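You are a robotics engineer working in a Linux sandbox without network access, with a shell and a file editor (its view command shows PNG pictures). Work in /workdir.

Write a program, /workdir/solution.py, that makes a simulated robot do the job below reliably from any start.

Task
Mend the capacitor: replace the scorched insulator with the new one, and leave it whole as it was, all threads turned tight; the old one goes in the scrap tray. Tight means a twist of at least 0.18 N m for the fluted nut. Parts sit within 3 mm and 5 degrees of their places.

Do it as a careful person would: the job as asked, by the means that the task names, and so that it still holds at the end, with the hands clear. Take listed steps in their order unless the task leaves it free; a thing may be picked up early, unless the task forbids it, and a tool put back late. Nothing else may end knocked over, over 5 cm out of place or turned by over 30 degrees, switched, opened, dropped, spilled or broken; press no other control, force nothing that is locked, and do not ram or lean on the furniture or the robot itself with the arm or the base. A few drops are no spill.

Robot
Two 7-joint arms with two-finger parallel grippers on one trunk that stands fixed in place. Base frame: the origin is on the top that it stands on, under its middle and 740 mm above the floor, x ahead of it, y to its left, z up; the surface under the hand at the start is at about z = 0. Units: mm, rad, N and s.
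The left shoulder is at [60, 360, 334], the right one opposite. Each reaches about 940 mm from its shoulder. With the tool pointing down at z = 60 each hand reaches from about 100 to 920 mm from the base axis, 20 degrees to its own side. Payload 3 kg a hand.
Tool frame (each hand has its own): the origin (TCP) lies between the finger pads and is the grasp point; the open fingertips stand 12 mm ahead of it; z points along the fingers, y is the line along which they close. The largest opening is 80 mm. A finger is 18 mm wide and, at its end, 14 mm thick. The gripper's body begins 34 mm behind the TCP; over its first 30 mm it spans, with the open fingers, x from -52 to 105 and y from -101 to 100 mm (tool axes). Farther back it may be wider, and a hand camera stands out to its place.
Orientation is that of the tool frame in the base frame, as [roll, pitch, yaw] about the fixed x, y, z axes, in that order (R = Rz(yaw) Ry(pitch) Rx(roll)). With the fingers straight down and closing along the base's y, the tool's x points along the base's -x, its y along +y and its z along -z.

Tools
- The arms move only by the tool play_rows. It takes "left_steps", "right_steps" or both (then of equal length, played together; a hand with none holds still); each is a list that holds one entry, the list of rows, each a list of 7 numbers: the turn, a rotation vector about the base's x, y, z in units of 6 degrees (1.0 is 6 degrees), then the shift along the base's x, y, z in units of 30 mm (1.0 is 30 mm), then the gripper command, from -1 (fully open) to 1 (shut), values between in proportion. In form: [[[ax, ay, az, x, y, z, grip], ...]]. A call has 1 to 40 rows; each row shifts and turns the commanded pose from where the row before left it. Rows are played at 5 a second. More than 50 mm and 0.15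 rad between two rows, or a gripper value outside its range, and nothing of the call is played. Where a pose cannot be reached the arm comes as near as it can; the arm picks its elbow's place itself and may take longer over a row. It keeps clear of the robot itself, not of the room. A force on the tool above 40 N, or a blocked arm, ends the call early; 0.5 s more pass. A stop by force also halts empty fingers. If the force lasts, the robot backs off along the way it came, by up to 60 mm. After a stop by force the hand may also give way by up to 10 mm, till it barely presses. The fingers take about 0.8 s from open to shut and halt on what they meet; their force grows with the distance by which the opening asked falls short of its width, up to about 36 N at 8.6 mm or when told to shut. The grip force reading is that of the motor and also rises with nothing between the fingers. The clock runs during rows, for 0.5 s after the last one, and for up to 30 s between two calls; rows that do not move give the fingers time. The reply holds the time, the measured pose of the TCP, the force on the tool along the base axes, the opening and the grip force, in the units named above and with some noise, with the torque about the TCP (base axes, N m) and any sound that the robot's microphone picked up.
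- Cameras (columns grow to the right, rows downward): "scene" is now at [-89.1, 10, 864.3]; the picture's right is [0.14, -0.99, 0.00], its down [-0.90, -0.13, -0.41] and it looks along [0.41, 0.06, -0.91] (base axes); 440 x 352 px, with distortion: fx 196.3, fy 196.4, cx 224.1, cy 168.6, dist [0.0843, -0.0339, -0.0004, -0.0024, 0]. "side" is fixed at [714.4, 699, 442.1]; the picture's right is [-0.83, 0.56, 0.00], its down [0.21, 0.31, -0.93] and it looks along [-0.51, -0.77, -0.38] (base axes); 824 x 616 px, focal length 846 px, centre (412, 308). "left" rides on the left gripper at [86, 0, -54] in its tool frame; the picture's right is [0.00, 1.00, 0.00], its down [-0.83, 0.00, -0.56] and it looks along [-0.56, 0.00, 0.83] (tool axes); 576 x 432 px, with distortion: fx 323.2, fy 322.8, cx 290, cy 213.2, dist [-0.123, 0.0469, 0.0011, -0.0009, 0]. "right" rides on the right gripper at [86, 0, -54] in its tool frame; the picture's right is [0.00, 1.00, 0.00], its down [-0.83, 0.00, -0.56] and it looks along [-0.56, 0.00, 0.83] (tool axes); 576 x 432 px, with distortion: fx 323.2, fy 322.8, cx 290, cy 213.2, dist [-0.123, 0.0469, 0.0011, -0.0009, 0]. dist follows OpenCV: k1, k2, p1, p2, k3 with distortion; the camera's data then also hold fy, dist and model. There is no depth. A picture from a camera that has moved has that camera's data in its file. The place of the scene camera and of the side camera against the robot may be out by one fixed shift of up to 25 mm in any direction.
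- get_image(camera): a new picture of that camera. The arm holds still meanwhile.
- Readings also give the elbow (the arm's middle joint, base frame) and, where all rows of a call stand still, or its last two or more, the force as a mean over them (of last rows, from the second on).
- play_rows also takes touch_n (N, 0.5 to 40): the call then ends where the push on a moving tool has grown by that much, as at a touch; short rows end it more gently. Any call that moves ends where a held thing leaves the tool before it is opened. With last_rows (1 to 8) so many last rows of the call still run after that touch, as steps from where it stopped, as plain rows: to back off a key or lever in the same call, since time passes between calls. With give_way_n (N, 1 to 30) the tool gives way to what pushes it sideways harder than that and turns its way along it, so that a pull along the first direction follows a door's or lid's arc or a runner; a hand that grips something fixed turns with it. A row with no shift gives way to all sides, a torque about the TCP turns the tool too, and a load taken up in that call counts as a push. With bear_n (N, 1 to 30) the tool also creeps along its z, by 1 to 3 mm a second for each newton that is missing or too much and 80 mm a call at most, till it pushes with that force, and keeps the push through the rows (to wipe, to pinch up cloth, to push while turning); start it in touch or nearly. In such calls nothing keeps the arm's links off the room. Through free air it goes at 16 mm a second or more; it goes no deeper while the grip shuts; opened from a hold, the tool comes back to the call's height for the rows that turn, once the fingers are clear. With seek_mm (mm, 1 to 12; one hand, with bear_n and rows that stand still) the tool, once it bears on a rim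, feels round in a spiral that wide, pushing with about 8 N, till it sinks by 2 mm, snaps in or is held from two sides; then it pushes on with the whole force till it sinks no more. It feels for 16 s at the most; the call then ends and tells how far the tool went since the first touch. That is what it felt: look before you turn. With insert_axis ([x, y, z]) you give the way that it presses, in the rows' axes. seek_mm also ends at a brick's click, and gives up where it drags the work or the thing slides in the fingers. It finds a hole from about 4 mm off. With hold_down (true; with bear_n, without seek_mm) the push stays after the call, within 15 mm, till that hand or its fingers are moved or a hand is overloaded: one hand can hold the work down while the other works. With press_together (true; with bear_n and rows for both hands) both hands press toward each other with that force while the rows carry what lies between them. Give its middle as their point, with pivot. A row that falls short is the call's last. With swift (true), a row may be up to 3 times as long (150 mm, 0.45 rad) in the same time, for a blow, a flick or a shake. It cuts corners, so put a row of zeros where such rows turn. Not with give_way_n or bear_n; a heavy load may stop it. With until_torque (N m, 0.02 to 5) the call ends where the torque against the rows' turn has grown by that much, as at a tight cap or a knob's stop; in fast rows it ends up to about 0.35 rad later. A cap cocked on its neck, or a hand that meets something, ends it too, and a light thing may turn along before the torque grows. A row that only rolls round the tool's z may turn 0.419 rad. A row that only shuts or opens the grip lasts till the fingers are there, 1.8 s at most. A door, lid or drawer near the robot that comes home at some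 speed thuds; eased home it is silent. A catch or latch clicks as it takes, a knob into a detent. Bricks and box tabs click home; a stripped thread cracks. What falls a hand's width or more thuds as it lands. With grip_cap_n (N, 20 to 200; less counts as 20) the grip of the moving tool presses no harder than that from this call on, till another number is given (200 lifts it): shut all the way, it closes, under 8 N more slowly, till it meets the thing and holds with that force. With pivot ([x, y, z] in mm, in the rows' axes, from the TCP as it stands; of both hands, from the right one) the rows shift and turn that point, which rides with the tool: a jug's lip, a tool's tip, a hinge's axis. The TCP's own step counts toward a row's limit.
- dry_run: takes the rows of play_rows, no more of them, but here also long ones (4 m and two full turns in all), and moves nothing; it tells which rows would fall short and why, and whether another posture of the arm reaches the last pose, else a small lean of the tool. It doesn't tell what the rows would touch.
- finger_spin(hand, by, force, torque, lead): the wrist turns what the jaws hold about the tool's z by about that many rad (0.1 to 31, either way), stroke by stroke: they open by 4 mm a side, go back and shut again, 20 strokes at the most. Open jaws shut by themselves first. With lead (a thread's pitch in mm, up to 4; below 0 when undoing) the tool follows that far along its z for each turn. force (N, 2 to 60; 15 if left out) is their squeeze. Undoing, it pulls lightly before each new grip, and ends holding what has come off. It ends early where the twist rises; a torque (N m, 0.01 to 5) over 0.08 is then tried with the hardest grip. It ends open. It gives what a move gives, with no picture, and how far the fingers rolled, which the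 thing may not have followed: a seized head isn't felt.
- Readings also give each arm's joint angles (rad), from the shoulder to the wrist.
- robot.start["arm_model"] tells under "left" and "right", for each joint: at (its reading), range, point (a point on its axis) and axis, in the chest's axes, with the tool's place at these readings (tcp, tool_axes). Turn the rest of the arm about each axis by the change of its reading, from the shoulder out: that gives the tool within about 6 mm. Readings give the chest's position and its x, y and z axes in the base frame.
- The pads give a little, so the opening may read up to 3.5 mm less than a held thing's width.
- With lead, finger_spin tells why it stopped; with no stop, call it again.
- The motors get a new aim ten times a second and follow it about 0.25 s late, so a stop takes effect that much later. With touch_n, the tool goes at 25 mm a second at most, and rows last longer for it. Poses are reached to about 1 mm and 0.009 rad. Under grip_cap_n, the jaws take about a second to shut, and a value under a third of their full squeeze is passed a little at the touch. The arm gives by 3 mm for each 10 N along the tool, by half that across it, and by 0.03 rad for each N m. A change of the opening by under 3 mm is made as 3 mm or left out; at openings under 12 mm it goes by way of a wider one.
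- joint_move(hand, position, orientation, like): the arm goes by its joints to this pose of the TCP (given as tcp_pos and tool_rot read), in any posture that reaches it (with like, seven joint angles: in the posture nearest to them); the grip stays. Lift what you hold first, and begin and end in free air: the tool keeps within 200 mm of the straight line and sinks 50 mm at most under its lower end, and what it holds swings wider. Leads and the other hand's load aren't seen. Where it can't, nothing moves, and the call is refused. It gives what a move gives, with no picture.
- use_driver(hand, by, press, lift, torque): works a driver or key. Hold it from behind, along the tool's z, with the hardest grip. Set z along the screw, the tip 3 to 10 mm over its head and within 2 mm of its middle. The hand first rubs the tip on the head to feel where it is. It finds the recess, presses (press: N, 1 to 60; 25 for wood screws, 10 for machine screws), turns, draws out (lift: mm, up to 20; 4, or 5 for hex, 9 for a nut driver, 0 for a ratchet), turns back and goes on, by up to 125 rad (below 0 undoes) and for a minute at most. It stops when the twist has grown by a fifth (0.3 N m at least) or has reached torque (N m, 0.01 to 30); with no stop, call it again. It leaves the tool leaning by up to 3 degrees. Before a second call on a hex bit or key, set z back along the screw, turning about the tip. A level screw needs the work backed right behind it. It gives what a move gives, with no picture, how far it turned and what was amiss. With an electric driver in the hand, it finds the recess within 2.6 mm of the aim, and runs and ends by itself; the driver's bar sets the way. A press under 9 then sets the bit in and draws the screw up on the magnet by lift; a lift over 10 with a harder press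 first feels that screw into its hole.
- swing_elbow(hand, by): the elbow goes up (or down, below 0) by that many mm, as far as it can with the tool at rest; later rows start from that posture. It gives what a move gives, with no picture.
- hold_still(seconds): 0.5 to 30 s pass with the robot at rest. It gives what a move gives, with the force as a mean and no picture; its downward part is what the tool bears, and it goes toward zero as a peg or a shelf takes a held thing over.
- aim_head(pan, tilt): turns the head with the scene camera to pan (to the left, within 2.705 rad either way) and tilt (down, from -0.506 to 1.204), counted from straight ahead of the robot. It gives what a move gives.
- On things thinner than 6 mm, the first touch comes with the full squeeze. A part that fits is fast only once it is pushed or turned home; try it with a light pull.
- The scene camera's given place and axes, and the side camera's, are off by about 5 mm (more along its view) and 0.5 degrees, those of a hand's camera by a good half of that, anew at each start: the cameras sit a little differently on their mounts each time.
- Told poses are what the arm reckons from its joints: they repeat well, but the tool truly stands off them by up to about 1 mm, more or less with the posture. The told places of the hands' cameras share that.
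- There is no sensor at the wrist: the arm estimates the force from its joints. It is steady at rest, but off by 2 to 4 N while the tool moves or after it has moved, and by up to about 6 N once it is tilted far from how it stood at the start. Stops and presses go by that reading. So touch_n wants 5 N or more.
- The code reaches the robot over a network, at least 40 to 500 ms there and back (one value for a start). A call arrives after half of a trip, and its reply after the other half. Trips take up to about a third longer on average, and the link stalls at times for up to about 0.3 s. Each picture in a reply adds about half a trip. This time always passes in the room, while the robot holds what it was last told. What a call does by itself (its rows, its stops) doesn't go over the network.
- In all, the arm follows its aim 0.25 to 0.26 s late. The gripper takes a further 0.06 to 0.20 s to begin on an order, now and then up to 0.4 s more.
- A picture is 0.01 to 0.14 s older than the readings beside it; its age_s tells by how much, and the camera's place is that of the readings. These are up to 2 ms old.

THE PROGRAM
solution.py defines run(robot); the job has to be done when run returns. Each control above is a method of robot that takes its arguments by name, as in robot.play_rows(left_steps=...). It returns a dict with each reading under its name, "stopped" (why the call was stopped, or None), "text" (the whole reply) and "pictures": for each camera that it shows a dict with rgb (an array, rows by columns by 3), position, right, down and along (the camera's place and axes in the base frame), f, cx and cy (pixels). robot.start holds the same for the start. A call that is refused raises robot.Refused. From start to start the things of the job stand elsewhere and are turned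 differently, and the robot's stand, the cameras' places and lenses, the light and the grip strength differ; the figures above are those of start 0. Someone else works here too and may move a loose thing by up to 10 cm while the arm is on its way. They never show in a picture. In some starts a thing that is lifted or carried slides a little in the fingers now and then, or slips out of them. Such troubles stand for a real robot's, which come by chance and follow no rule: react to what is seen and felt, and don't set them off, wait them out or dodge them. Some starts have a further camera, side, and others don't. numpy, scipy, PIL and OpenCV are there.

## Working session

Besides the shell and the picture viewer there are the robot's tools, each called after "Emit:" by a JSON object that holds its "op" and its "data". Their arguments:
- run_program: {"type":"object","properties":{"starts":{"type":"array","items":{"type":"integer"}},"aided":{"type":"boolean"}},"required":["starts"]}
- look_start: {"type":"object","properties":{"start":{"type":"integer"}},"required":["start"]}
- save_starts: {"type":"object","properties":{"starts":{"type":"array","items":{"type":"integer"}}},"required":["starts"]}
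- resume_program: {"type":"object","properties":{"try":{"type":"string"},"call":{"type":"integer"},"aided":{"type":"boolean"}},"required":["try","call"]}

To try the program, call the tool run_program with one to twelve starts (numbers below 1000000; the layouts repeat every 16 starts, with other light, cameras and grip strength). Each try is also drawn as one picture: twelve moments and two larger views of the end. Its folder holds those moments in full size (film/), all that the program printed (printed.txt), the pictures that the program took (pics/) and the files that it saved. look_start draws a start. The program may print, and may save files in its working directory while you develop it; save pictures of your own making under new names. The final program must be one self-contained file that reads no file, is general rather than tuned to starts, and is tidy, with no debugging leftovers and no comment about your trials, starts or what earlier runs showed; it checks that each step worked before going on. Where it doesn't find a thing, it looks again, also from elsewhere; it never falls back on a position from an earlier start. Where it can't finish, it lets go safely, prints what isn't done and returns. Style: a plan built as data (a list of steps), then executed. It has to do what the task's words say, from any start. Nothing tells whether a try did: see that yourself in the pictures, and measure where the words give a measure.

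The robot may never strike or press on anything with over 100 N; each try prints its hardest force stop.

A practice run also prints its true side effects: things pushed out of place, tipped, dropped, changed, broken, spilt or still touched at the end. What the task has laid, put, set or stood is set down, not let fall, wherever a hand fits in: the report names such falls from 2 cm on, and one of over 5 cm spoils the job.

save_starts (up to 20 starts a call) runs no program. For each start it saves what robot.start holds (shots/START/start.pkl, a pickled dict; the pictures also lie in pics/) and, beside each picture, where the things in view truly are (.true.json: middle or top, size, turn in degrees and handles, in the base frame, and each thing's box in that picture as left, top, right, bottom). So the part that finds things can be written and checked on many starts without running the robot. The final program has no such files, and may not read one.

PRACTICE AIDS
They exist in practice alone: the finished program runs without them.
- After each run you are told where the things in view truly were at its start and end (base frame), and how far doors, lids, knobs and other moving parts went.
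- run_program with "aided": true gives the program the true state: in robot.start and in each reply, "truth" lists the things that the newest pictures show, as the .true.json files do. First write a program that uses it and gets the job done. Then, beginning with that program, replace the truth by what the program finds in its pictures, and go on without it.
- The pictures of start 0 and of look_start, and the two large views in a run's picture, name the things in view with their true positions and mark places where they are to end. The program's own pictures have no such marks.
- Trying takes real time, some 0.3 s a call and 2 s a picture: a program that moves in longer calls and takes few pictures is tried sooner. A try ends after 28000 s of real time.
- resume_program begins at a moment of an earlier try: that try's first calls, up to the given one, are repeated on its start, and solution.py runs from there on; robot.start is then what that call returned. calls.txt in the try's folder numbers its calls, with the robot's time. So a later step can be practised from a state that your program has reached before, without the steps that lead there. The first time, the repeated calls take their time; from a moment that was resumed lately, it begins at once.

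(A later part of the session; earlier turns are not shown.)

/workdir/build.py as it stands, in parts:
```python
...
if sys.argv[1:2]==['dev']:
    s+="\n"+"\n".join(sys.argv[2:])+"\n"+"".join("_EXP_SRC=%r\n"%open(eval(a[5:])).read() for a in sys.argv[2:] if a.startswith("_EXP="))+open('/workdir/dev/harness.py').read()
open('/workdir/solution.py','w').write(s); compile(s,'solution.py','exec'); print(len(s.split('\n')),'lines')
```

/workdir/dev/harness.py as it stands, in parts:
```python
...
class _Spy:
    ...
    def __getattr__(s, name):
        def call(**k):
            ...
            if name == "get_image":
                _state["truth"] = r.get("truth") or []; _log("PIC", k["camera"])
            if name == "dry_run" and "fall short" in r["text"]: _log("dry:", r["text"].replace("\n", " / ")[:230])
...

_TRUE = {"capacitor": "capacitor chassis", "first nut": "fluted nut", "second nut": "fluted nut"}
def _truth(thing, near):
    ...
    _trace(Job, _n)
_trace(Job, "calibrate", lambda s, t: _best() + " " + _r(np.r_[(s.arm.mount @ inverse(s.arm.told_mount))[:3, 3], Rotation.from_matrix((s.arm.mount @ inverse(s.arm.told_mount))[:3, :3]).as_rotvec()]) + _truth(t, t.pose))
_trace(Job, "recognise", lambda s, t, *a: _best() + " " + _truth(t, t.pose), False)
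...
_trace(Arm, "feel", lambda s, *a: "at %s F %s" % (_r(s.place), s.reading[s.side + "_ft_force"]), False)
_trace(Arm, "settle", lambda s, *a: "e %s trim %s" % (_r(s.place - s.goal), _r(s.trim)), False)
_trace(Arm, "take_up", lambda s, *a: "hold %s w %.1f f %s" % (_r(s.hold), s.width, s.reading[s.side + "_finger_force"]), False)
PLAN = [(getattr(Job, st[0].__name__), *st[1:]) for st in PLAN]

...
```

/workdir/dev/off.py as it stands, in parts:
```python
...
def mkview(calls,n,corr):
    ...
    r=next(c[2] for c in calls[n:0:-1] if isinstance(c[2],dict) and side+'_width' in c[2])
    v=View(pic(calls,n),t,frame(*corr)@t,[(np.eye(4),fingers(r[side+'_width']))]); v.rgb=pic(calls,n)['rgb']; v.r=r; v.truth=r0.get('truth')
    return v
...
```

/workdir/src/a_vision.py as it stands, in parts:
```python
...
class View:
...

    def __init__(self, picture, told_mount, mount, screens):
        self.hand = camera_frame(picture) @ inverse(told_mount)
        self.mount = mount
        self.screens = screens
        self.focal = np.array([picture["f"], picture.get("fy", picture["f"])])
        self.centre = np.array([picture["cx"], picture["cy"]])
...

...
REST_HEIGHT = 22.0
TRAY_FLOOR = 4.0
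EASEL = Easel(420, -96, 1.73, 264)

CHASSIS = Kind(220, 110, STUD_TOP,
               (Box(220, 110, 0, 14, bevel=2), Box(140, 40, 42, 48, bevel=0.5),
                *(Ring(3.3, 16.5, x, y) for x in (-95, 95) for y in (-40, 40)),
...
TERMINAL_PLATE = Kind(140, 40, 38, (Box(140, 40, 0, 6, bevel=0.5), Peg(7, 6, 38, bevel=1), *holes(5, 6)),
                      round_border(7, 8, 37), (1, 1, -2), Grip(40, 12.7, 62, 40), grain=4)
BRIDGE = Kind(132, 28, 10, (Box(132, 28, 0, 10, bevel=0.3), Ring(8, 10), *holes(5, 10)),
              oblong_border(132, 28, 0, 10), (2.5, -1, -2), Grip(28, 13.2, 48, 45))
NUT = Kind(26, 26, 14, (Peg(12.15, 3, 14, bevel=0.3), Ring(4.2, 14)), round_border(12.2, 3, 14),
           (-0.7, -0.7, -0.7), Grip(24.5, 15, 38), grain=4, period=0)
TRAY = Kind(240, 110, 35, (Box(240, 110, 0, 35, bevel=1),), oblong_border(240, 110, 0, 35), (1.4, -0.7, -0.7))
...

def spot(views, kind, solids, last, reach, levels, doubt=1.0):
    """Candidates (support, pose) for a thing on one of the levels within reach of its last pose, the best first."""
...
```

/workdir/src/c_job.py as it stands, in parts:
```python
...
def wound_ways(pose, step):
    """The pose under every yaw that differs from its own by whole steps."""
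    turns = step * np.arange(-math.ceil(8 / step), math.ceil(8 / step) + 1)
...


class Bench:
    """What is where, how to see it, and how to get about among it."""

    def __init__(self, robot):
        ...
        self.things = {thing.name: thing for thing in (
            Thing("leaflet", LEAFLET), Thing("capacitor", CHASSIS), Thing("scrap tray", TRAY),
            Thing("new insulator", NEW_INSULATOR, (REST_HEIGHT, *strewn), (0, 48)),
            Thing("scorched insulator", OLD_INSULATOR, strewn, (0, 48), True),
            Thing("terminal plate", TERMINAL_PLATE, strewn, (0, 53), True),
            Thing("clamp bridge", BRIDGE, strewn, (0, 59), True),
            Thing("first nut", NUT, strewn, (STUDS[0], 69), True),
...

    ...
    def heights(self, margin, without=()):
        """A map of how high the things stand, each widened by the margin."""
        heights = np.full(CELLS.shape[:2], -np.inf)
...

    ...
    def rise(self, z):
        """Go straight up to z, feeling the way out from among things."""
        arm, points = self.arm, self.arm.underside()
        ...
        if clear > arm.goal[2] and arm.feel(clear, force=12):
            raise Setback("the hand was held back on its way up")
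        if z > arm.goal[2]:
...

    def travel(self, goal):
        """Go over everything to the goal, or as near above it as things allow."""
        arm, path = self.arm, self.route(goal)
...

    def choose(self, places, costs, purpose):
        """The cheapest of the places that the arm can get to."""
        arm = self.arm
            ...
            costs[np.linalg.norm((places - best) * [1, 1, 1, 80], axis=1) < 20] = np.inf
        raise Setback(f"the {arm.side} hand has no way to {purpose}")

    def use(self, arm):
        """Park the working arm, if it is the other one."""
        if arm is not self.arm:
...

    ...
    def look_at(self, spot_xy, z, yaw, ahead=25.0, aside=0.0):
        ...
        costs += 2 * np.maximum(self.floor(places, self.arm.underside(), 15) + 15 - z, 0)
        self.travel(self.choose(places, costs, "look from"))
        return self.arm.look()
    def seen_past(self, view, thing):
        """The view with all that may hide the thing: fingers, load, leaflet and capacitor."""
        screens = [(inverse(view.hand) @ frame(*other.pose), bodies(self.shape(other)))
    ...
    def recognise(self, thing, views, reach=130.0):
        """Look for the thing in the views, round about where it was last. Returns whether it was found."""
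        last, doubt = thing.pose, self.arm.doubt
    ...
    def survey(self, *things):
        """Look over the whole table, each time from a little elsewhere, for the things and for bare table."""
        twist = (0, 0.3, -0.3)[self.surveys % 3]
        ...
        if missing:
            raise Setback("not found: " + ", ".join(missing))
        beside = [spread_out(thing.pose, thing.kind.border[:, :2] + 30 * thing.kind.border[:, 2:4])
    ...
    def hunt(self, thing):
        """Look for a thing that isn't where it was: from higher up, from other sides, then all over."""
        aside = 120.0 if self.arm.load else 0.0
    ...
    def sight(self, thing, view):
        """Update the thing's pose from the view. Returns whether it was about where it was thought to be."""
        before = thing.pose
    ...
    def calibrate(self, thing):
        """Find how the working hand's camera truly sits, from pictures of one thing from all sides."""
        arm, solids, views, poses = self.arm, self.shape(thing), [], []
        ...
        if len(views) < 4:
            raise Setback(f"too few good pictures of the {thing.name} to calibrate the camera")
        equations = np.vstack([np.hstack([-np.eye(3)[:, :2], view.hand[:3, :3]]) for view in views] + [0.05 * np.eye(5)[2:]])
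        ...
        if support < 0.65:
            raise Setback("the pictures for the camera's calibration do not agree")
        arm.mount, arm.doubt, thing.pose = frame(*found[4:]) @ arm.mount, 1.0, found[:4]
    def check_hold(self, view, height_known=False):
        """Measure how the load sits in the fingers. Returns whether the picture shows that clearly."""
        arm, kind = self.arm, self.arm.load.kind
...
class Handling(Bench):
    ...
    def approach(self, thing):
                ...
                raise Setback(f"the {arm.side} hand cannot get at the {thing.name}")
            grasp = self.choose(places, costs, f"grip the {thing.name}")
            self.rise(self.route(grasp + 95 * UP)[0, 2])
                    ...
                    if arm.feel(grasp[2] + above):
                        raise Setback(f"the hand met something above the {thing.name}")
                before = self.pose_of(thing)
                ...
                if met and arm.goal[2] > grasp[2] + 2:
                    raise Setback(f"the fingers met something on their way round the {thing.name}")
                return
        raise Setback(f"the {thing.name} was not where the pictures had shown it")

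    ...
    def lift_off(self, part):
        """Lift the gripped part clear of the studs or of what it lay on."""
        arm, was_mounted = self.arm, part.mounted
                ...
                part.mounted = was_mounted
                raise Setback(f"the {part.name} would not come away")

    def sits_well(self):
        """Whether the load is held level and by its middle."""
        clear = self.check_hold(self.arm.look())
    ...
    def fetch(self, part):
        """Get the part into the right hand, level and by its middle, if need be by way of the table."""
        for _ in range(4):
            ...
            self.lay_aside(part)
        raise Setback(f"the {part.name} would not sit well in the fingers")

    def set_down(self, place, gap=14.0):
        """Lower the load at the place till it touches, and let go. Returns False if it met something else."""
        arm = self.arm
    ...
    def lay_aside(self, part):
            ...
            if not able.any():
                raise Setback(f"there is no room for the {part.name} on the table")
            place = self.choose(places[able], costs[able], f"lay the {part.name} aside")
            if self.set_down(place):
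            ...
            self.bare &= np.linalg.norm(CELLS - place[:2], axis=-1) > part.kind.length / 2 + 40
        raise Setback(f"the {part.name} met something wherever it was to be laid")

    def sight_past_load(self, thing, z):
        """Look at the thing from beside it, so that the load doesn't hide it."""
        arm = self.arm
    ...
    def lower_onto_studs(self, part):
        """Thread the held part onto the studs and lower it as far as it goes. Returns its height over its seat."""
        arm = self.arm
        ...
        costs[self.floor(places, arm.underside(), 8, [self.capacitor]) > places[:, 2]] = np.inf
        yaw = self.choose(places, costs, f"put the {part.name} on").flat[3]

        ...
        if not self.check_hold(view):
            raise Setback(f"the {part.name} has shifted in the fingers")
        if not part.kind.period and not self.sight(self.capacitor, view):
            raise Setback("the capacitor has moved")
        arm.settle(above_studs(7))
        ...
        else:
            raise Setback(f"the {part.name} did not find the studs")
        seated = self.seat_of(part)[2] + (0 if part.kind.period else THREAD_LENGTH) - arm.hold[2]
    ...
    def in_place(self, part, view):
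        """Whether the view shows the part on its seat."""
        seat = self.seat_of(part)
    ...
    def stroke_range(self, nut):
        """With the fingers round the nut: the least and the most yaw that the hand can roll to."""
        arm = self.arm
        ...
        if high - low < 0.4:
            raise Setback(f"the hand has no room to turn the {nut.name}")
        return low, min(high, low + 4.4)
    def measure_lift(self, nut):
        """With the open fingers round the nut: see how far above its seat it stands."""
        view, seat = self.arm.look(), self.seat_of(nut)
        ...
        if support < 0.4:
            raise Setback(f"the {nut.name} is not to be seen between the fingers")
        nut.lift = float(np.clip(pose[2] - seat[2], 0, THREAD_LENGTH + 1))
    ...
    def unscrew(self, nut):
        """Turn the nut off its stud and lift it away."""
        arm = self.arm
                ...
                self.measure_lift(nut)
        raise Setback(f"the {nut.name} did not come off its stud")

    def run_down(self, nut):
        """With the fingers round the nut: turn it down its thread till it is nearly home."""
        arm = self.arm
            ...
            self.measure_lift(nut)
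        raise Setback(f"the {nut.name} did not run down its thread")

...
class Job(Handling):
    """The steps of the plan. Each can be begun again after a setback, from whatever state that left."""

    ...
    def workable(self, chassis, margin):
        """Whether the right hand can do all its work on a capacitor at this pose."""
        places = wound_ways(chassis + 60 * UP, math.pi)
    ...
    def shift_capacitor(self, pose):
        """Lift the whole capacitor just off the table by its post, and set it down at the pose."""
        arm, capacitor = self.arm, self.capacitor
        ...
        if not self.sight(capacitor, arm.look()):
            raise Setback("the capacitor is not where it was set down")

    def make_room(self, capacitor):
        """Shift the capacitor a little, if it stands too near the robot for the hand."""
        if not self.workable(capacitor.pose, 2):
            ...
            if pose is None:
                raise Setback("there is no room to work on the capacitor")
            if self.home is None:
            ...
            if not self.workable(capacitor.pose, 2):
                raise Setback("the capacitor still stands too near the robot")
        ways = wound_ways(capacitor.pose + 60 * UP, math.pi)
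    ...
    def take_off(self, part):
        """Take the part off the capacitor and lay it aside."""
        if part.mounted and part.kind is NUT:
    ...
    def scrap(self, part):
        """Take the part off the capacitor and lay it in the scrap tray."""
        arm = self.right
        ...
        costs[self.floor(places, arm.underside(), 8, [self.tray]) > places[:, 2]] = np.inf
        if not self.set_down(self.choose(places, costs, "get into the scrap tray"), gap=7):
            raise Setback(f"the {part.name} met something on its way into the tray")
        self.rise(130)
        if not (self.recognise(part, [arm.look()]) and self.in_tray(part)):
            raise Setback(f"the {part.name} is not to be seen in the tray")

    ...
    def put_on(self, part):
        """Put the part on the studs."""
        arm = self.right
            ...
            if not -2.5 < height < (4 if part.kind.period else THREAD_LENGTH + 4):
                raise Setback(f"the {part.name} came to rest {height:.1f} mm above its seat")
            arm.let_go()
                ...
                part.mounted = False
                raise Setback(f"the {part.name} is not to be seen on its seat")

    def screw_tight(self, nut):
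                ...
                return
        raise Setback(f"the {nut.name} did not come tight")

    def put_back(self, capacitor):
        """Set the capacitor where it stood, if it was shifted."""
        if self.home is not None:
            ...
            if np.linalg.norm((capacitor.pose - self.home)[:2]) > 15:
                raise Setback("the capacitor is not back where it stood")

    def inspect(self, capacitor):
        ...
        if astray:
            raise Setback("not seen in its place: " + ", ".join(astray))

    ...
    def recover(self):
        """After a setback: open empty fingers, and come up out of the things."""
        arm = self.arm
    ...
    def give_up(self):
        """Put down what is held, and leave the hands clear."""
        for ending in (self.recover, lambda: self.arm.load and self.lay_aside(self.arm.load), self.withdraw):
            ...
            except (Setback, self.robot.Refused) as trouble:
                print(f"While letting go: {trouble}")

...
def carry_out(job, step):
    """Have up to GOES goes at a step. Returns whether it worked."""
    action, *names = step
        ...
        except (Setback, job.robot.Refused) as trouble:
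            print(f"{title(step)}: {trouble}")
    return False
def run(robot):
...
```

```bash
cd /workdir && mkdir -p dev/v2 && cp src/*.py dev/v2/ && python3 - <<'EOF'
s=open('src/a_vision.py').read()
s=s.replace('''    def __init__(self, picture, told_mount, mount, screens):
        self.hand = camera_frame(picture) @ inverse(told_mount)
        self.mount = mount
        self.screens = screens
''','''    def __init__(self, picture, hand, mount, screens):
        self.hand, self.mount, self.screens = hand, mount, screens
''')
a=s.index('def spot(views')
s=s[:a]+'''def leeway(kind, doubt):
    """How far a fit may move a thing of this kind from where it begins."""
    if not kind.period:
        return np.array([kind.grain, kind.grain, 0.05 * doubt ** 2, 1e-6])
    return np.array([kind.grain, kind.grain, doubt, 1.6 * kind.grain / kind.length])


def spot(views, kind, solids, last, reach, levels, doubt):
    """Candidates (support, pose) for a thing on one of the levels within reach of its last pose, the best first."""
    is_round = np.ptp(np.hypot(*kind.border[:, :2].T)) < 1
    notch = 1.6 * kind.grain / kind.length
    turns = np.arange(-kind.period / 2, kind.period / 2, notch) if kind.period else np.zeros(1)
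    coarse, fine = (np.zeros(1), np.zeros(1)) if is_round else (turns, notch * np.linspace(-1, 1, 7))
    starts = [last]
    for level in levels:
        for rough in search(views, kind, [*last[:2], level], reach, last[3] + coarse, kind.grain, 3):
            for start in search(views, kind, rough[:3], 1.7 * kind.grain, rough[3] + fine, kind.grain / 2.5, 1):
                starts += [start + [0, 0, 0, turn] for turn in (turns[::2] if is_round else [0])]
    return best_fits(views, solids, on_table, starts, leeway(kind, doubt))
'''
s=s.replace("Grip(24.5, 15, 38)","Grip(24.5, 14, 38)").replace("Grip(40, 12.7, 62, 40)","Grip(40, 12.7, 58, 40)").replace("Grip(28, 13.2, 48, 45)","Grip(28, 13.2, 46, 45)")
s=s.replace("TRAY_FLOOR = 4.0\n","TRAY_FLOOR = 4.0\nBASE_TOP = 14.0\n").replace("Box(220, 110, 0, 14, bevel=2)","Box(220, 110, 0, BASE_TOP, bevel=2)")
open('src/a_vision.py','w').write(s)
EOF
cat > src/b_arm.py <<'EOF'
# ---------------------------------------------------------------- the arms
# The fingers always point straight down. A place is (x, y, z, yaw) of the hand frame;
# its yaw is not wrapped, as it stands for how far the wrist is wound.

class Setback(Exception):
    """Something went wrong that another go at the step may mend."""


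@dataclass(eq=False)
class Thing:
    name: str
    kind: Kind
    seat: tuple = None         # x and z of its place on the chassis
    mounted: bool = False
    lift: float = 0.0          # how far above its seat a mounted nut stands
    pose: np.ndarray = None    # where it was last seen or left
    berth: np.ndarray = None   # the pose on the table that is kept free for it


UP = np.array([0.0, 0.0, 1.0, 0.0])
TURN = np.array([0.0, 0.0, 0.0, 1.0])
MAST = np.zeros(2)
HAND_BULK = np.array([(0, 90), (0, -90), (-96, 0), (37, 0)], float)
FOREARM = np.array([(-back, side, z) for back, z in ((50, 150), (100, 150), (150, 150), (220, 190), (300, 200))
                    for side in (-55, 0, 55)], float)


def spread_out(places, points):
    """For each of the places, the xy in the base frame of points that are given in the frame of that place."""
    c, s, x, y = np.cos(places[..., 3:]), np.sin(places[..., 3:]), points[:, 0], points[:, 1]
    return places[..., None, :2] + np.stack([c * x - s * y, s * x + c * y], -1)


def lattice(xs, ys, *zs):
    return np.stack(np.meshgrid(xs, ys, *zs, indexing="ij"), -1).reshape(-1, 2 + len(zs))


def ticks(low, high, step):
    return np.linspace(low, high, math.ceil((high - low) / step) + 1)


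def at_height(place, z):
    return np.array([place[0], place[1], z, place[3]])


def paced(path, pace, turn_pace):
    """The path cut into equal rows of at most pace mm and turn_pace rad."""
    path = np.array(path)
    steps = np.diff(path, axis=0)
    effort = np.maximum(np.linalg.norm(steps[:, :3], axis=1) / pace, np.abs(steps[:, 3]) / turn_pace)
    done = np.concatenate([[0], np.cumsum(effort + 1e-6)])
    return [*np.column_stack([np.interp(ticks(0, done[-1], 1)[1:], done, column) for column in path.T])]


def hand_underside(opening):
    """Points on the underside of the empty hand."""
    return np.vstack([lattice(ticks(-40, 40, 27), ticks(-101, 101, 26), [34]),
                      lattice(ticks(-110, 55, 28), (-30, 0, 30), [34]),
                      lattice((-9, 9), np.outer([-1, 1], opening / 2 + np.array([0, 14])), [-12]),
                      lattice((-12, 12), np.outer([-1, 1], opening / 2 + np.array([22, 40])), [12])])


class Arm:
    def __init__(self, robot, side, other_side, parking):
        start, model = robot.start, robot.start["arm_model"]
        self.robot, self.side, self.reading = robot, side, start
        self.base, other_base = (np.add(start["chest position"], model[name]["point"][0])[:2]
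                                 for name in (side, other_side))
        self.pillars = ((other_base, 120.0), (MAST, 52.0))
        self.sense = model[side]["axis"][0][2]
        self.wrist_range = model[side]["range"][6]
        self.parking = np.array([*self.base + parking[1] * heading(parking[0]), 400.0, parking[0]])
        self.mount = inverse(hand_frame(start, side)) @ camera_frame(start["pictures"][side])
        self.doubt = 8.0     # how far off the camera's mount may be
        self.opening = self.width
        self.load = None     # the thing in the fingers
        self.hold = None     # its x, y, z, yaw, pitch and roll in the hand frame
        self.take_bearings()

    # what the arm knows of itself

    @property
    def width(self):
        return self.reading[self.side + "_width"]

    @property
    def place(self):
        pose = hand_frame(self.reading, self.side)
        wound = self.azimuth(pose[:3, 3]) - self.sense * self.reading[self.side + "_joint angles"][6]
        return np.array([*pose[:3, 3], wound + wrap(yaw_of(pose) - wound)])

    def take_bearings(self):
        """Go on from the measured pose. The aim that the robot holds is the goal plus a small trim."""
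        self.aim, self.goal, self.trim = hand_frame(self.reading, self.side), self.place, np.zeros(4)

    def azimuth(self, places):
        return np.arctan2(places[..., 1] - self.base[1], places[..., 0] - self.base[0])

    def reaches(self, places, margin=3.0):
        """Which places are within the arm's range and clear of the robot itself."""
        radius = np.linalg.norm(places[..., :2] - self.base, axis=-1)
        wrist = self.sense * (self.azimuth(places) - places[..., 3])
        able = (radius > 297 + margin) & (np.hypot(radius - 88, places[..., 2] - 124) < 700 - margin)
        able &= (wrist > self.wrist_range[0] + 0.25) & (wrist < self.wrist_range[1] - 0.25)
        for centre, radius in self.pillars:
            able &= np.linalg.norm(spread_out(places, HAND_BULK) - centre, axis=-1).min(-1) > radius + margin
        return able

    def underside(self):
        """Points on the underside of the hand and of its load."""
        if not self.load:
            return hand_underside(max(self.opening, self.width))
        kind = self.load.kind
        bottom = lattice(*(ticks(-size / 2, size / 2, 15) for size in (kind.length, kind.width)), [0])
        return np.vstack([hand_underside(kind.grip.width), apply(frame(*self.hold), bottom)])

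    def places_for(self, poses):
        """The places of the hand that put its load at these poses."""
        places = poses - [0, 0, *self.hold[2:4]]
        places[..., :2] = spread_out(places, -self.hold[None, :2])[..., 0, :]
        return places

    def load_pose(self):
        return np.array([*apply(hand_frame(self.reading, self.side), self.hold[:3]), self.place[3] + self.hold[3]])

    def curve(self, start, end, bow=0.0, turn_from=0.0, turn_till=1.0):
        """A path that sweeps about the arm's own base, bowed outward by a share of its length."""
        polar = [[np.linalg.norm(p[:2] - self.base), self.azimuth(p), p[2]] for p in (start, end)]
        t, (radius, azimuth, z) = np.linspace(0, 1, 48), np.linspace(*polar, 48).T
        radius = radius + bow * np.linalg.norm((end - start)[:2]) * np.sin(math.pi * t)
        return np.column_stack([self.base[0] + radius * np.cos(azimuth), self.base[1] + radius * np.sin(azimuth), z,
                                np.interp(t, [turn_from, turn_till], [start[3], end[3]])])

    def ways_to(self, goal):
        """Paths to the goal that keep off the rest of the robot, the plainest first."""
        def in_the_open(place):
            xy = place[:2]
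            for centre, radius in self.pillars * 3:
                xy = centre + (xy - centre) * max(1, (radius + 106) / np.linalg.norm(xy - centre))
            return np.array([*xy, *place[2:]])

        ways = np.array([self.curve(self.goal, goal, bow, *timing) for bow in (0, -0.15, 0.15, -0.35)
                         for timing in ((0, 1), (0, 0.5), (0.5, 1))])
        able = self.reaches(ways[:, 1:], margin=0).all(1)
        if able.any():
            return ways[able]
        detour = [in_the_open(place) for place in self.curve(in_the_open(self.goal), in_the_open(goal))]
        return np.vstack([np.linspace(self.goal, detour[0], 6), detour, np.linspace(detour[-1], goal, 6)])[None]

    # moving

    def rows(self, aims):
        rows = []
        for old, new in zip([self.aim, *aims], aims):
            turn = Rotation.from_matrix(new[:3, :3] @ old[:3, :3].T).as_rotvec(degrees=True)
            rows.append([*map(float, turn / 6), *map(float, (new - old)[:3, 3] / 30), 1 - float(self.opening) / 40])
        return {self.side + "_steps": [rows]}

    def rows_in_reach(self, places):
        """How many of the places, taken in turn, the robot expects to reach."""
        text = self.robot.dry_run(**self.rows([frame(*place) for place in places]))["text"]
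        short = re.search(r"fall short: row (\d+)", text)
        return int(short.group(1)) - 1 if short else len(places)

    def play(self, places, **options):
        """Play a row for each place. Returns whether a touch ended the rows."""
        for first in range(0, len(places), 40):
            aims = [frame(*place + self.trim) for place in places[first:first + 40]]
            self.reading = self.robot.play_rows(**self.rows(aims), **options)
            self.aim, self.goal = aims[-1], np.array(places[first + len(aims) - 1])
            stopped = self.reading["stopped"]
            touched = bool(stopped) and "as much as was asked" in self.reading["text"]
            if touched:
                self.aim[2, 3] = self.goal[2] = self.place[2]
                self.trim[2] = 0.0
            elif stopped:
                self.take_bearings()
            self.check_load()
            if touched:
                return True
            if stopped:
                raise Setback(f"the {self.side} arm was stopped: {stopped}")
        return False

    def check_load(self):
        if self.load and (abs(self.width - self.load.kind.grip.width) > 5 or "left the tool" in self.reading["text"]):
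            lost = self.forget_load()
            lost.pose[2] = 0.0
            raise Setback(f"the {lost.name} slipped out of the fingers")

    def follow(self, *path, pace=28.0):
        """Follow a path through free air, and come to rest."""
        self.trim = np.zeros(4)
        self.play(paced([self.goal, *path], pace, 0.14) + [path[-1]] * 2)
        miss = self.place - self.goal
        if np.linalg.norm(miss[:3]) > 5 or abs(miss[3]) > 0.04:
            self.take_bearings()
            raise Setback(f"the {self.side} arm fell short of its goal")

    def settle(self, place, within=0.5):
        """Go to a place nearby, and trim away what the arm misses it by."""
        if np.abs(place - self.goal).max() > 0.001:
            self.play(paced([self.goal, place], 5.0, 0.05))
        for _ in range(2):
            miss = (place - self.place) * [0.8, 0.8, 0.8, 0.5]
            if np.linalg.norm(miss * [1, 1, 0.7, 50]) < within:
                break
            self.trim = np.clip(self.trim + miss, [-3, -3, -3, -0.01], [3, 3, 3, 0.01])
            self.play([place])

    def feel(self, z, pace=5.0, force=8.0):
        """Go straight up or down to z. Returns whether the hand met something on the way."""
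        return self.play(paced([self.goal, at_height(self.goal, z)], pace, 1), touch_n=force)

    def touch_down(self, z, early=7.0):
        """Go down till the hand bears on something, which is expected at z. Returns how far above z it stopped."""
        if self.goal[2] > z + early + 2:
            self.feel(z + early)
        for _ in range(4):
            before = self.place[2]
            if not self.feel(z - 9, pace=1.5, force=7) or self.place[2] < z + 1.2 or self.place[2] > before - 0.7:
                break
        return self.place[2] - z

    def seek(self):
        """Bear on a rim and feel round till the load sinks in."""
        self.reading = self.robot.play_rows(**self.rows([self.aim] * 3), bear_n=8, seek_mm=5)
        self.take_bearings()
        self.check_load()

    def roll(self, yaw, rise=0.0):
        """Roll about the fingers' axis to the yaw, rising a little as a thread would have it."""
        self.play([self.goal, *paced([self.goal, np.array([*self.goal[:2], self.goal[2] + rise, yaw])], 5.0, 0.4)])

    def spin(self, angle, torque):
        """Let the wrist screw a nut on by the angle. Returns how far it rolled, if the twist rose to the torque."""
        axis = self.goal[:2]
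        self.reading = self.robot.finger_spin(hand=self.side, by=float(angle), force=30, torque=torque, lead=PITCH)
        self.take_bearings()
        self.opening, self.goal[:2] = self.width, axis
        rolled = re.search(r"fingers rolled: (-?[\d.]+)", self.reading["text"])
        return abs(float(rolled.group(1))) if rolled and "rose to the torque" in self.reading["text"] else None

    def set_jaws(self, opening):
        self.opening = opening
        self.reading = self.robot.play_rows(**self.rows([self.aim]))
        if self.reading["stopped"]:
            self.take_bearings()

    def straighten(self):
        """Bring the elbow back into the plane of shoulder and hand, if it has wandered off. Needs free air."""
        joints = self.reading[self.side + "_joint angles"]
        if abs(joints[2]) < 0.45:
            return
        azimuth = self.azimuth(self.goal)
        like = [self.sense * azimuth, joints[1], 0, joints[3], 0, joints[5], self.sense * (azimuth - self.goal[3])]
        try:
            self.reading = self.robot.joint_move(
                hand=self.side, position=self.goal[:3].tolist(), like=[float(angle) for angle in like],
                orientation=[math.pi, 0.0, float(wrap(self.goal[3] + math.pi))])
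        except self.robot.Refused:
            return
        self.aim, self.trim = frame(*self.goal), np.zeros(4)
        if self.reading["stopped"]:
            self.take_bearings()
        self.check_load()

    # holding and seeing

    def shut_on(self, thing):
        for _ in range(2):
            self.set_jaws(0.0)
            if abs(self.width - thing.kind.grip.width) < 3:
                return
        self.set_jaws(thing.kind.grip.opening)
        raise Setback(f"the jaws did not shut on the {thing.name}")

    def take_up(self, thing):
        """Note that the shut jaws now bear the thing; they have drawn it into their middle."""
        x, _, z = apply(inverse(hand_frame(self.reading, self.side)), thing.pose[:3])
        turn = thing.pose[3] - self.place[3] if thing.kind.period else 0.0
        if thing.kind.grip.play:
            turn = math.pi * round(turn / math.pi)
        self.load, self.hold, thing.mounted = thing, np.array([x, 0.0, z, wrap(turn), 0.0, 0.0]), False

    def forget_load(self):
        thing, thing.pose = self.load, self.load_pose()
        self.load = None
        return thing

    def let_go(self, gap=14.0):
        self.set_jaws(min(self.forget_load().kind.grip.width + gap, 80.0))

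    def look(self):
        picture = self.robot.get_image(camera=self.side)["pictures"][self.side]
        return View(picture, hand_frame(self.reading, self.side), self.mount, [(np.eye(4), fingers(self.width))])
EOF
cat > src/c_bench.py <<'EOF'
# ---------------------------------------------------------------- the bench

XS, YS = np.arange(-40.0, 800, 4), np.arange(-560.0, 640, 4)
CELLS = lattice(XS, YS).reshape(len(XS), len(YS), 2)
OUTLOOKS = ((400, 60, -0.6), (480, -40, 0.1), (330, -60, 1.5), (250, 220, 1.9))   # spot on the table, hand's yaw
SURE = 0.55           # the support from which a fit is believed
UNKNOWN_HEIGHT = 45   # what the hand always passes over


def cell_values(values, xy):
    i, j = (np.clip(np.rint((xy[..., k] - t[0]) / 4).astype(int), 0, len(t) - 1) for k, t in enumerate((XS, YS)))
    return values[i, j]


def seen_from(pose, xy):
    """Points of the base frame in the frame of the pose."""
    return (xy - pose[:2]) @ frame(yaw=pose[3])[:2, :2]


def relief(pose, kind, solids, margin):
    """A map of how high the solids of a thing at this pose stand, each widened by the margin."""
    heights = np.full(CELLS.shape[:2], -np.inf)
    near = np.abs(CELLS - pose[:2]).max(-1) < 0.6 * kind.length + 2 * margin + 30
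    local = seen_from(pose, CELLS[near])
    heights[near] = pose[2] + np.max([solid.heights(local, margin) for solid in bodies(solids)], 0)
    return heights


def footprint(kind, margin=0.0):
    return lattice(*(ticks(-size / 2 - margin, size / 2 + margin, 12) for size in (kind.length, kind.width)))


def wound_ways(pose, step):
    """The pose under every yaw that differs from its own by whole steps."""
    turns = step * np.arange(-math.ceil(8 / step), math.ceil(8 / step) + 1)
    return np.array([*pose[:3], wrap(pose[3])]) + np.outer(turns, TURN)


def slid_along(poses, play):
    """The poses, each also shifted along its own x by up to play; and how far each is shifted."""
    slides = ticks(-play, play, 5)
    slid = np.repeat(poses, len(slides), 0)
    slid[:, :2] = spread_out(poses, lattice(slides, [0])).reshape(-1, 2)
    return slid, np.tile(np.abs(slides), len(poses))


class Bench:
    """What is where, how to see it, and how to get about among it."""

    def __init__(self, robot):
        self.robot = robot
        self.right = self.arm = Arm(robot, "right", "left", parking=(-0.4, 400))
        self.left = Arm(robot, "left", "right", parking=(1.9, 520))
        self.leaflet = Thing("leaflet", LEAFLET)
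        self.capacitor = Thing("capacitor", CHASSIS)
        self.tray = Thing("scrap tray", TRAY)
        self.things = {thing.name: thing for thing in (
            self.leaflet, self.capacitor, self.tray,
            Thing("new insulator", NEW_INSULATOR, seat=(0, 48)),
            Thing("scorched insulator", OLD_INSULATOR, seat=(0, 48), mounted=True),
            Thing("terminal plate", TERMINAL_PLATE, seat=(0, 53), mounted=True),
            Thing("clamp bridge", BRIDGE, seat=(0, 59), mounted=True),
            Thing("first nut", NUT, seat=(STUDS[0], 69), mounted=True),
            Thing("second nut", NUT, seat=(STUDS[1], 69), mounted=True))}
        self.bare = None   # a map of the bare table
        self.surveys = 0

    # what is where

    def mounted(self):
        return [thing for thing in self.things.values() if thing.mounted]

    def standing(self):
        """The things that are known to lie about by themselves."""
        return [thing for thing in self.things.values()
                if thing.pose is not None and not thing.mounted and thing is not self.arm.load]

    def seat_of(self, part, chassis=None):
        chassis = self.capacitor.pose if chassis is None else chassis
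        return chassis + [*part.seat[0] * heading(chassis[3]), part.seat[1], 0]

    def pose_of(self, thing):
        return self.seat_of(thing) + thing.lift * UP if thing.mounted else thing.pose

    def shape(self, thing):
        solids = list(thing.kind.solids)
        for part in self.mounted() if thing is self.capacitor else ():
            z = part.seat[1] + part.lift
            solids += [replace(solid, x=solid.x + part.seat[0], bottom=solid.bottom + z, top=solid.top + z)
                       for solid in bodies(part.kind.solids)]
        return solids

    def levels(self, thing, xy, reach):
        """The heights at which the thing could lie within reach of xy."""
        levels = [REST_HEIGHT, 0.0] if thing.kind is NEW_INSULATOR else [0.0]
        for other, level in ((self.tray, TRAY_FLOOR), (self.capacitor, BASE_TOP)):
            half = np.array([other.kind.length, other.kind.width]) / 2
            if thing.seat and other.pose is not None and (np.abs(seen_from(other.pose, xy)) < half + reach).all():
                levels.append(level)
        return levels

    def heights(self, margin, without=()):
        """A map of how high the things stand, each widened by the margin."""
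        heights = np.full(CELLS.shape[:2], -np.inf)
        for thing in self.standing():
            if thing not in without:
                heights = np.maximum(heights, relief(thing.pose, thing.kind, self.shape(thing), margin))
        return heights

    def floor(self, arm, places, points, margin, without=()):
        """For each place the height under which these points of the hand, or the forearm, would meet a thing."""
        heights, outward = self.heights(margin, without), np.array(places)
        outward[..., 3] = arm.azimuth(outward)
        return np.maximum(*((cell_values(heights, spread_out(at, parts)) - parts[:, 2]).max(-1)
                            for at, parts in ((places, points), (outward, FOREARM))))

    # getting about

    def route(self, goal):
        """A path to above the goal that passes over everything, and no higher than need be."""
        ways, points = self.arm.ways_to(goal), self.arm.underside()
        levels = np.maximum(self.floor(self.arm, ways, points, 15).max(1) + 15, UNKNOWN_HEIGHT - points[:, 2].min())
        best = (np.maximum(levels, ways[0, :, 2].min()) + np.arange(len(ways))).argmin()
        ways[best, :, 2] = np.maximum(ways[best, :, 2], levels[best])
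        return ways[best]

    def rise(self, z):
        """Go straight up to z, feeling the way out from among things."""
        arm, points = self.arm, self.arm.underside()
        clear = min(z, max(self.floor(arm, arm.goal, points, 3) + 3, 20 - points[:, 2].min()))
        if clear > arm.goal[2] + 1 and arm.feel(clear, force=12) and arm.feel(clear, pace=2, force=12):
            raise Setback("the hand was held back on its way up")
        if z > arm.goal[2] + 1:
            arm.follow(at_height(arm.goal, z), pace=20)

    def travel(self, goal):
        """Go over everything to the goal, or as near above it as things allow."""
        arm, path, points = self.arm, self.route(goal), self.arm.underside()
        self.rise(path[0, 2])
        arm.follow(*path)
        if arm.goal[2] > max(self.floor(arm, arm.goal, points, 30), -points[:, 2].min()) + 35:
            arm.straighten()

    def choose(self, places, costs, purpose):
        """The cheapest of the places that the arm can get to."""
        arm = self.arm
        costs = np.where(arm.reaches(places), costs + 4 * np.abs(places[:, 3] - arm.goal[3]), np.inf)
        for _ in range(8):
            if not np.isfinite(costs).any():
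                break
            best = places[costs.argmin()]
            way = [*self.route(best)[1::2], best + 25 * UP, best]
            if arm.rows_in_reach(way) == len(way):
                return best
            costs[np.linalg.norm((places - best) * [1, 1, 1, 80], axis=1) < 20] = np.inf
        raise Setback(f"the {arm.side} hand has no way to {purpose}")

    def use(self, arm):
        """Park the working arm, if it is the other one."""
        if arm is not self.arm:
            self.rise(self.arm.parking[2])
            self.travel(self.arm.parking)
            self.arm = arm

    # seeing

    def look_at(self, xy, z, yaw, ahead=25.0, aside=0.0):
        """Take a picture with the spot xy about that far ahead of the hand and to either side of it."""
        arm = self.arm
        x, y, yaws = lattice(ahead + np.arange(-30, 91, 15), np.arange(-165, 166, 15),
                             yaw + np.arange(-40, 41) * math.pi / 16).T
        c, s = np.cos(yaws), np.sin(yaws)
        places = np.column_stack([xy[0] - c * x + s * y, xy[1] - s * x - c * y, np.full(len(x), z), yaws])
        costs = (np.abs(x - ahead) + 1.5 * np.abs(np.abs(y) - aside) + 70 * np.abs(wrap(yaws - yaw))
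                 + 0.05 * np.linalg.norm(places - arm.goal, axis=1))
        able = arm.reaches(places, margin=8)
        places, costs = places[able], costs[able]
        costs += 3 * np.maximum(self.floor(arm, places, arm.underside(), 15) + 15 - z, 0)
        self.travel(self.choose(places, costs, "look from"))
        return arm.look()

    def seen_past(self, view, thing):
        """The view with all that may hide the thing: fingers, load, leaflet and capacitor."""
        screens = [(inverse(view.hand) @ frame(*other.pose), bodies(self.shape(other)))
                   for other in (self.leaflet, self.capacitor) if other is not thing and other in self.standing()]
        if self.arm.load:
            screens.append((frame(*self.arm.hold), bodies(self.arm.load.kind.solids)))
        return view.screened_by(view.screens + screens)

    def believable(self, thing, support, pose):
        """Whether a fit shows the thing, lying on something, and not its twin."""
        doubt = self.arm.doubt
        twins = [self.pose_of(other) for other in self.standing() + self.mounted()
                 if other is not thing and other.kind.solids == thing.kind.solids and self.capacitor.pose is not None]
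        return (support > (SURE if doubt < 2 else 0.6 * SURE)
                and np.abs(np.subtract(self.levels(thing, pose[:2], 0), pose[2])).min() < 1.5 + 2 * doubt
                and all(np.linalg.norm((pose - twin)[:2]) > 15 for twin in twins))

    def recognise(self, thing, views, reach=130.0):
        """Look for the thing in the views, round about where it was last. Returns whether it was found."""
        last, doubt, solids = thing.pose, self.arm.doubt, self.shape(thing)
        views = [self.seen_past(view, thing) for view in views]
        if last is not None:
            support, pose = fit(views, solids, on_table, last, leeway(thing.kind, doubt))
            if support > SURE + 0.1 and self.believable(thing, support, pose):
                thing.pose = pose
                return True
        if last is None or reach > 300:
            last = np.array([350, 50, 0, -math.pi / 2 if last is None else last[3]])
        for support, pose in spot(views, thing.kind, solids, last, reach, self.levels(thing, last[:2], reach), doubt):
            if self.believable(thing, support, pose):
                thing.pose = pose
                return True
        return False

    def survey(self, *things):
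        """Look over the whole table, each time from a little elsewhere, for the things and for bare table."""
        twist = (0, 0.3, -0.3)[self.surveys % 3]
        self.surveys += 1
        outlooks = sorted(OUTLOOKS, key=lambda outlook: outlook[2], reverse=bool(self.arm.goal[3] > 0.8))
        views = [self.look_at((x, y), 400, yaw + twist, ahead=110) for x, y, yaw in outlooks]
        missing = [thing.name for thing in things if not self.recognise(thing, views, reach=420)]
        if missing:
            raise Setback("not found: " + ", ".join(missing))
        beside = [spread_out(thing.pose, thing.kind.border[:, :2] + 30 * thing.kind.border[:, 2:4])
                  for thing in self.standing() if thing is not self.leaflet]
        borne = np.vstack([spread_out(thing.pose, footprint(thing.kind, 40)) for thing in self.standing()]
                          + [self.left.base + 60, self.right.base - 60])
        amid = ((CELLS > borne.min(0)) & (CELLS < borne.max(0))).all(-1)
        self.bare = amid & bare_table([self.seen_past(view, None) for view in views], XS, YS, np.vstack(beside))

    def hunt(self, thing):
        """Look for a thing that isn't where it was: from higher up, from other sides, then all over."""
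        aside = 120.0 if self.arm.load else 0.0
        for turn in (0.0, 2.1, -2.1):
            view = self.look_at(thing.pose[:2], 260, self.arm.goal[3] + turn, ahead=50, aside=aside)
            if self.recognise(thing, [view], reach=200):
                return
        self.survey(thing)

    def sight(self, thing, view):
        """Update the thing's pose from the view. Returns whether it was about where it was thought to be."""
        before = thing.pose
        if not self.recognise(thing, [view]):
            self.hunt(thing)
            return False
        return np.linalg.norm((thing.pose - before) * [1, 1, 0, 80]) < 20

    def calibrate(self, thing):
        """Find how the working hand's camera truly sits, from pictures of one thing from all sides."""
        arm, views, poses, first_yaw = self.arm, [], [], self.arm.goal[3]
        level = min(self.levels(thing, thing.pose[:2], 0), key=lambda z: abs(z - thing.pose[2]))
        for above, turn in ((215, 0.0), (135, 1.5), (105, 3.0), (135, -1.5), (95, 0.0)):
            view = self.look_at(thing.pose[:2], level + thing.kind.height / 2 + above, first_yaw + turn, ahead=35)
            if self.sight(thing, view):
                views.append(self.seen_past(view, thing))
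                poses.append(thing.pose)
            else:
                views, poses = [], []
        if len(views) < 4:
            raise Setback(f"too few good pictures of the {thing.name} to calibrate the camera")
        equations = [np.hstack([-np.eye(3)[:, :2], view.hand[:3, :3]]) for view in views] + [0.05 * np.eye(5)[2:]]
        sides = [[0, 0, level] - pose[:3] for pose in poses] + [np.zeros(3)]
        x, y, *shift = np.linalg.lstsq(np.vstack(equations), np.concatenate(sides), rcond=None)[0]
        support, found = fit(views, self.shape(thing),
                             lambda p, view: inverse(view.hand @ frame(*p[4:]) @ arm.mount) @ frame(*p[:4]),
                             [x, y, level, poses[-1][3], *shift, 0, 0, 0],
                             [3, 3, 0.01, 0.03, 3, 3, 3, 0.006, 0.006, 0.006], (6, 4, 3, 2, 2))
        if support < 0.65:
            raise Setback("the pictures for the camera's calibration do not agree")
        arm.mount, arm.doubt, thing.pose = frame(*found[4:]) @ arm.mount, 1.0, found[:4]

    def check_hold(self, view):
        """Measure how the load sits in the fingers. Returns whether the picture shows that clearly."""
        arm, kind = self.arm, self.arm.load.kind
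        spread = (3, 0.7, 2, 0.02, 0.04, 0.01) if kind.period else (0.1, 0.7, 3, 1e-6, 0.01, 0.01)
        support, hold = fit([view], kind.solids, in_hand, arm.hold, spread)
        if support < 0.7:
            slides = (lattice(ticks(-18, 18, 3), (-6, -3, 0, 3), (-0.2, -0.1, -0.05, 0, 0.05, 0.1, 0.2)) if kind.period
                      else lattice(ticks(-4, 4, 2), ticks(-8, 4, 2), [0]))
            starts = [arm.hold + [x, 0, z, 0, pitch, 0] for x, z, pitch in slides]
            support, hold = max((support, hold), best_fits([view], kind.solids, in_hand, starts, spread)[0],
                                key=lambda found: found[0])
        if support > SURE:
            arm.hold = hold
        return support > SURE

    def in_place(self, part, view):
        """Whether the view shows the part on its seat."""
        seat = self.seat_of(part)
        above = [(inverse(view.hand) @ frame(*self.pose_of(other)), bodies(other.kind.solids))
                 for other in self.mounted() if other.seat[1] > part.seat[1]]
        view = view.screened_by(view.screens + above)
        support, pose = fit([view], part.kind.solids, on_table, seat, [1, 1, 0.03, 0.01])
        return support > 0.4 and np.linalg.norm((pose - seat) * [1, 1, 1, 50]) < 2.8
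EOF
git mv -k src/c_job.py src/e_job.py 2>/dev/null || rm src/c_job.py
cat > src/d_handling.py <<'EOF'
# ---------------------------------------------------------------- handling

class Handling(Bench):
    """Picking parts up, setting them down and turning nuts."""

    # picking up

    def grasps(self, thing, arm):
        """The places at which the arm could take the thing, and how awkward each is."""
        grip, pose = thing.kind.grip, self.pose_of(thing)
        level = min(self.levels(thing, pose[:2], 0), key=lambda z: abs(z - pose[2]))
        z = (level if abs(level - pose[2]) < 3.5 else pose[2]) + grip.height
        places, slides = slid_along(wound_ways(at_height(pose, z), math.pi if grip.play else 0.05), grip.play)
        costs = 3 * slides + 12 * np.abs(wrap(places[:, 3] - pose[3])) * bool(grip.play)
        own = (thing, self.capacitor if thing.mounted else self.tray if level == TRAY_FLOOR else None)
        able, easy = (arm.reaches(places, 3 + more)
                      & (self.floor(arm, places, hand_underside(grip.opening), 4 + more, own) < z) for more in (0, 10))
        return places[able], (costs + 20 * ~easy)[able]

    def home_in(self, thing, grasp):
        """Come down over the grasp, correcting it from pictures. Returns it, or None if the thing has moved."""
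        arm = self.arm
        self.rise(self.route(grasp + 95 * UP)[0, 2])
        arm.set_jaws(thing.kind.grip.opening)
        self.travel(grasp + 95 * UP)
        for above in (95, 40):
            if above < 95:
                arm.follow(at_height(grasp, arm.goal[2]))
                if arm.feel(grasp[2] + above) and arm.feel(grasp[2] + above, pace=2):
                    raise Setback(f"the hand met something above the {thing.name}")
            before = self.pose_of(thing)
            if not self.sight(self.capacitor if thing.mounted else thing, arm.look()):
                return None
            now = self.pose_of(thing)
            turn = wrap(now[3] - before[3], math.pi) if thing.kind.grip.play else 0.0
            z = now[2] + thing.kind.grip.height if thing.mounted else grasp[2]
            grasp = np.array([*now[:2] + frame(yaw=turn)[:2, :2] @ (grasp - before)[:2], z, grasp[3] + turn])
        return grasp

    def approach(self, thing):
        """Bring the open fingers round the thing."""
        arm = self.arm
        for _ in range(5):
            if not len(self.grasps(thing, arm)[0]):
                self.hunt(self.capacitor if thing.mounted else thing)
            grasp = self.home_in(thing, self.choose(*self.grasps(thing, arm), f"grip the {thing.name}"))
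            if grasp is not None:
                arm.settle(grasp + 40 * UP)
                arm.feel(grasp[2] + 6)
                for _ in range(2):
                    if not arm.feel(grasp[2], pace=2) or arm.goal[2] < grasp[2] + 2:
                        return
                raise Setback(f"the fingers met something on their way round the {thing.name}")
        raise Setback(f"the {thing.name} was not where the pictures had shown it")

    def pick(self, part):
        self.approach(part)
        self.arm.shut_on(part)
        self.lift_off(part)

    def lift_off(self, part):
        """Lift the gripped part clear of the studs or of what it lay on."""
        arm, was_mounted, low = self.arm, part.mounted, self.arm.goal[2]
        part.pose = self.pose_of(part)
        arm.take_up(part)
        clear = low + (self.capacitor.pose[2] + STUD_TOP + 10 - part.pose[2] if was_mounted else 25)
        if arm.feel(clear, pace=4, force=12):
            arm.feel(arm.goal[2] - 3, pace=2)
            if arm.feel(clear, pace=2, force=14):
                arm.feel(low, pace=2)
                arm.let_go()
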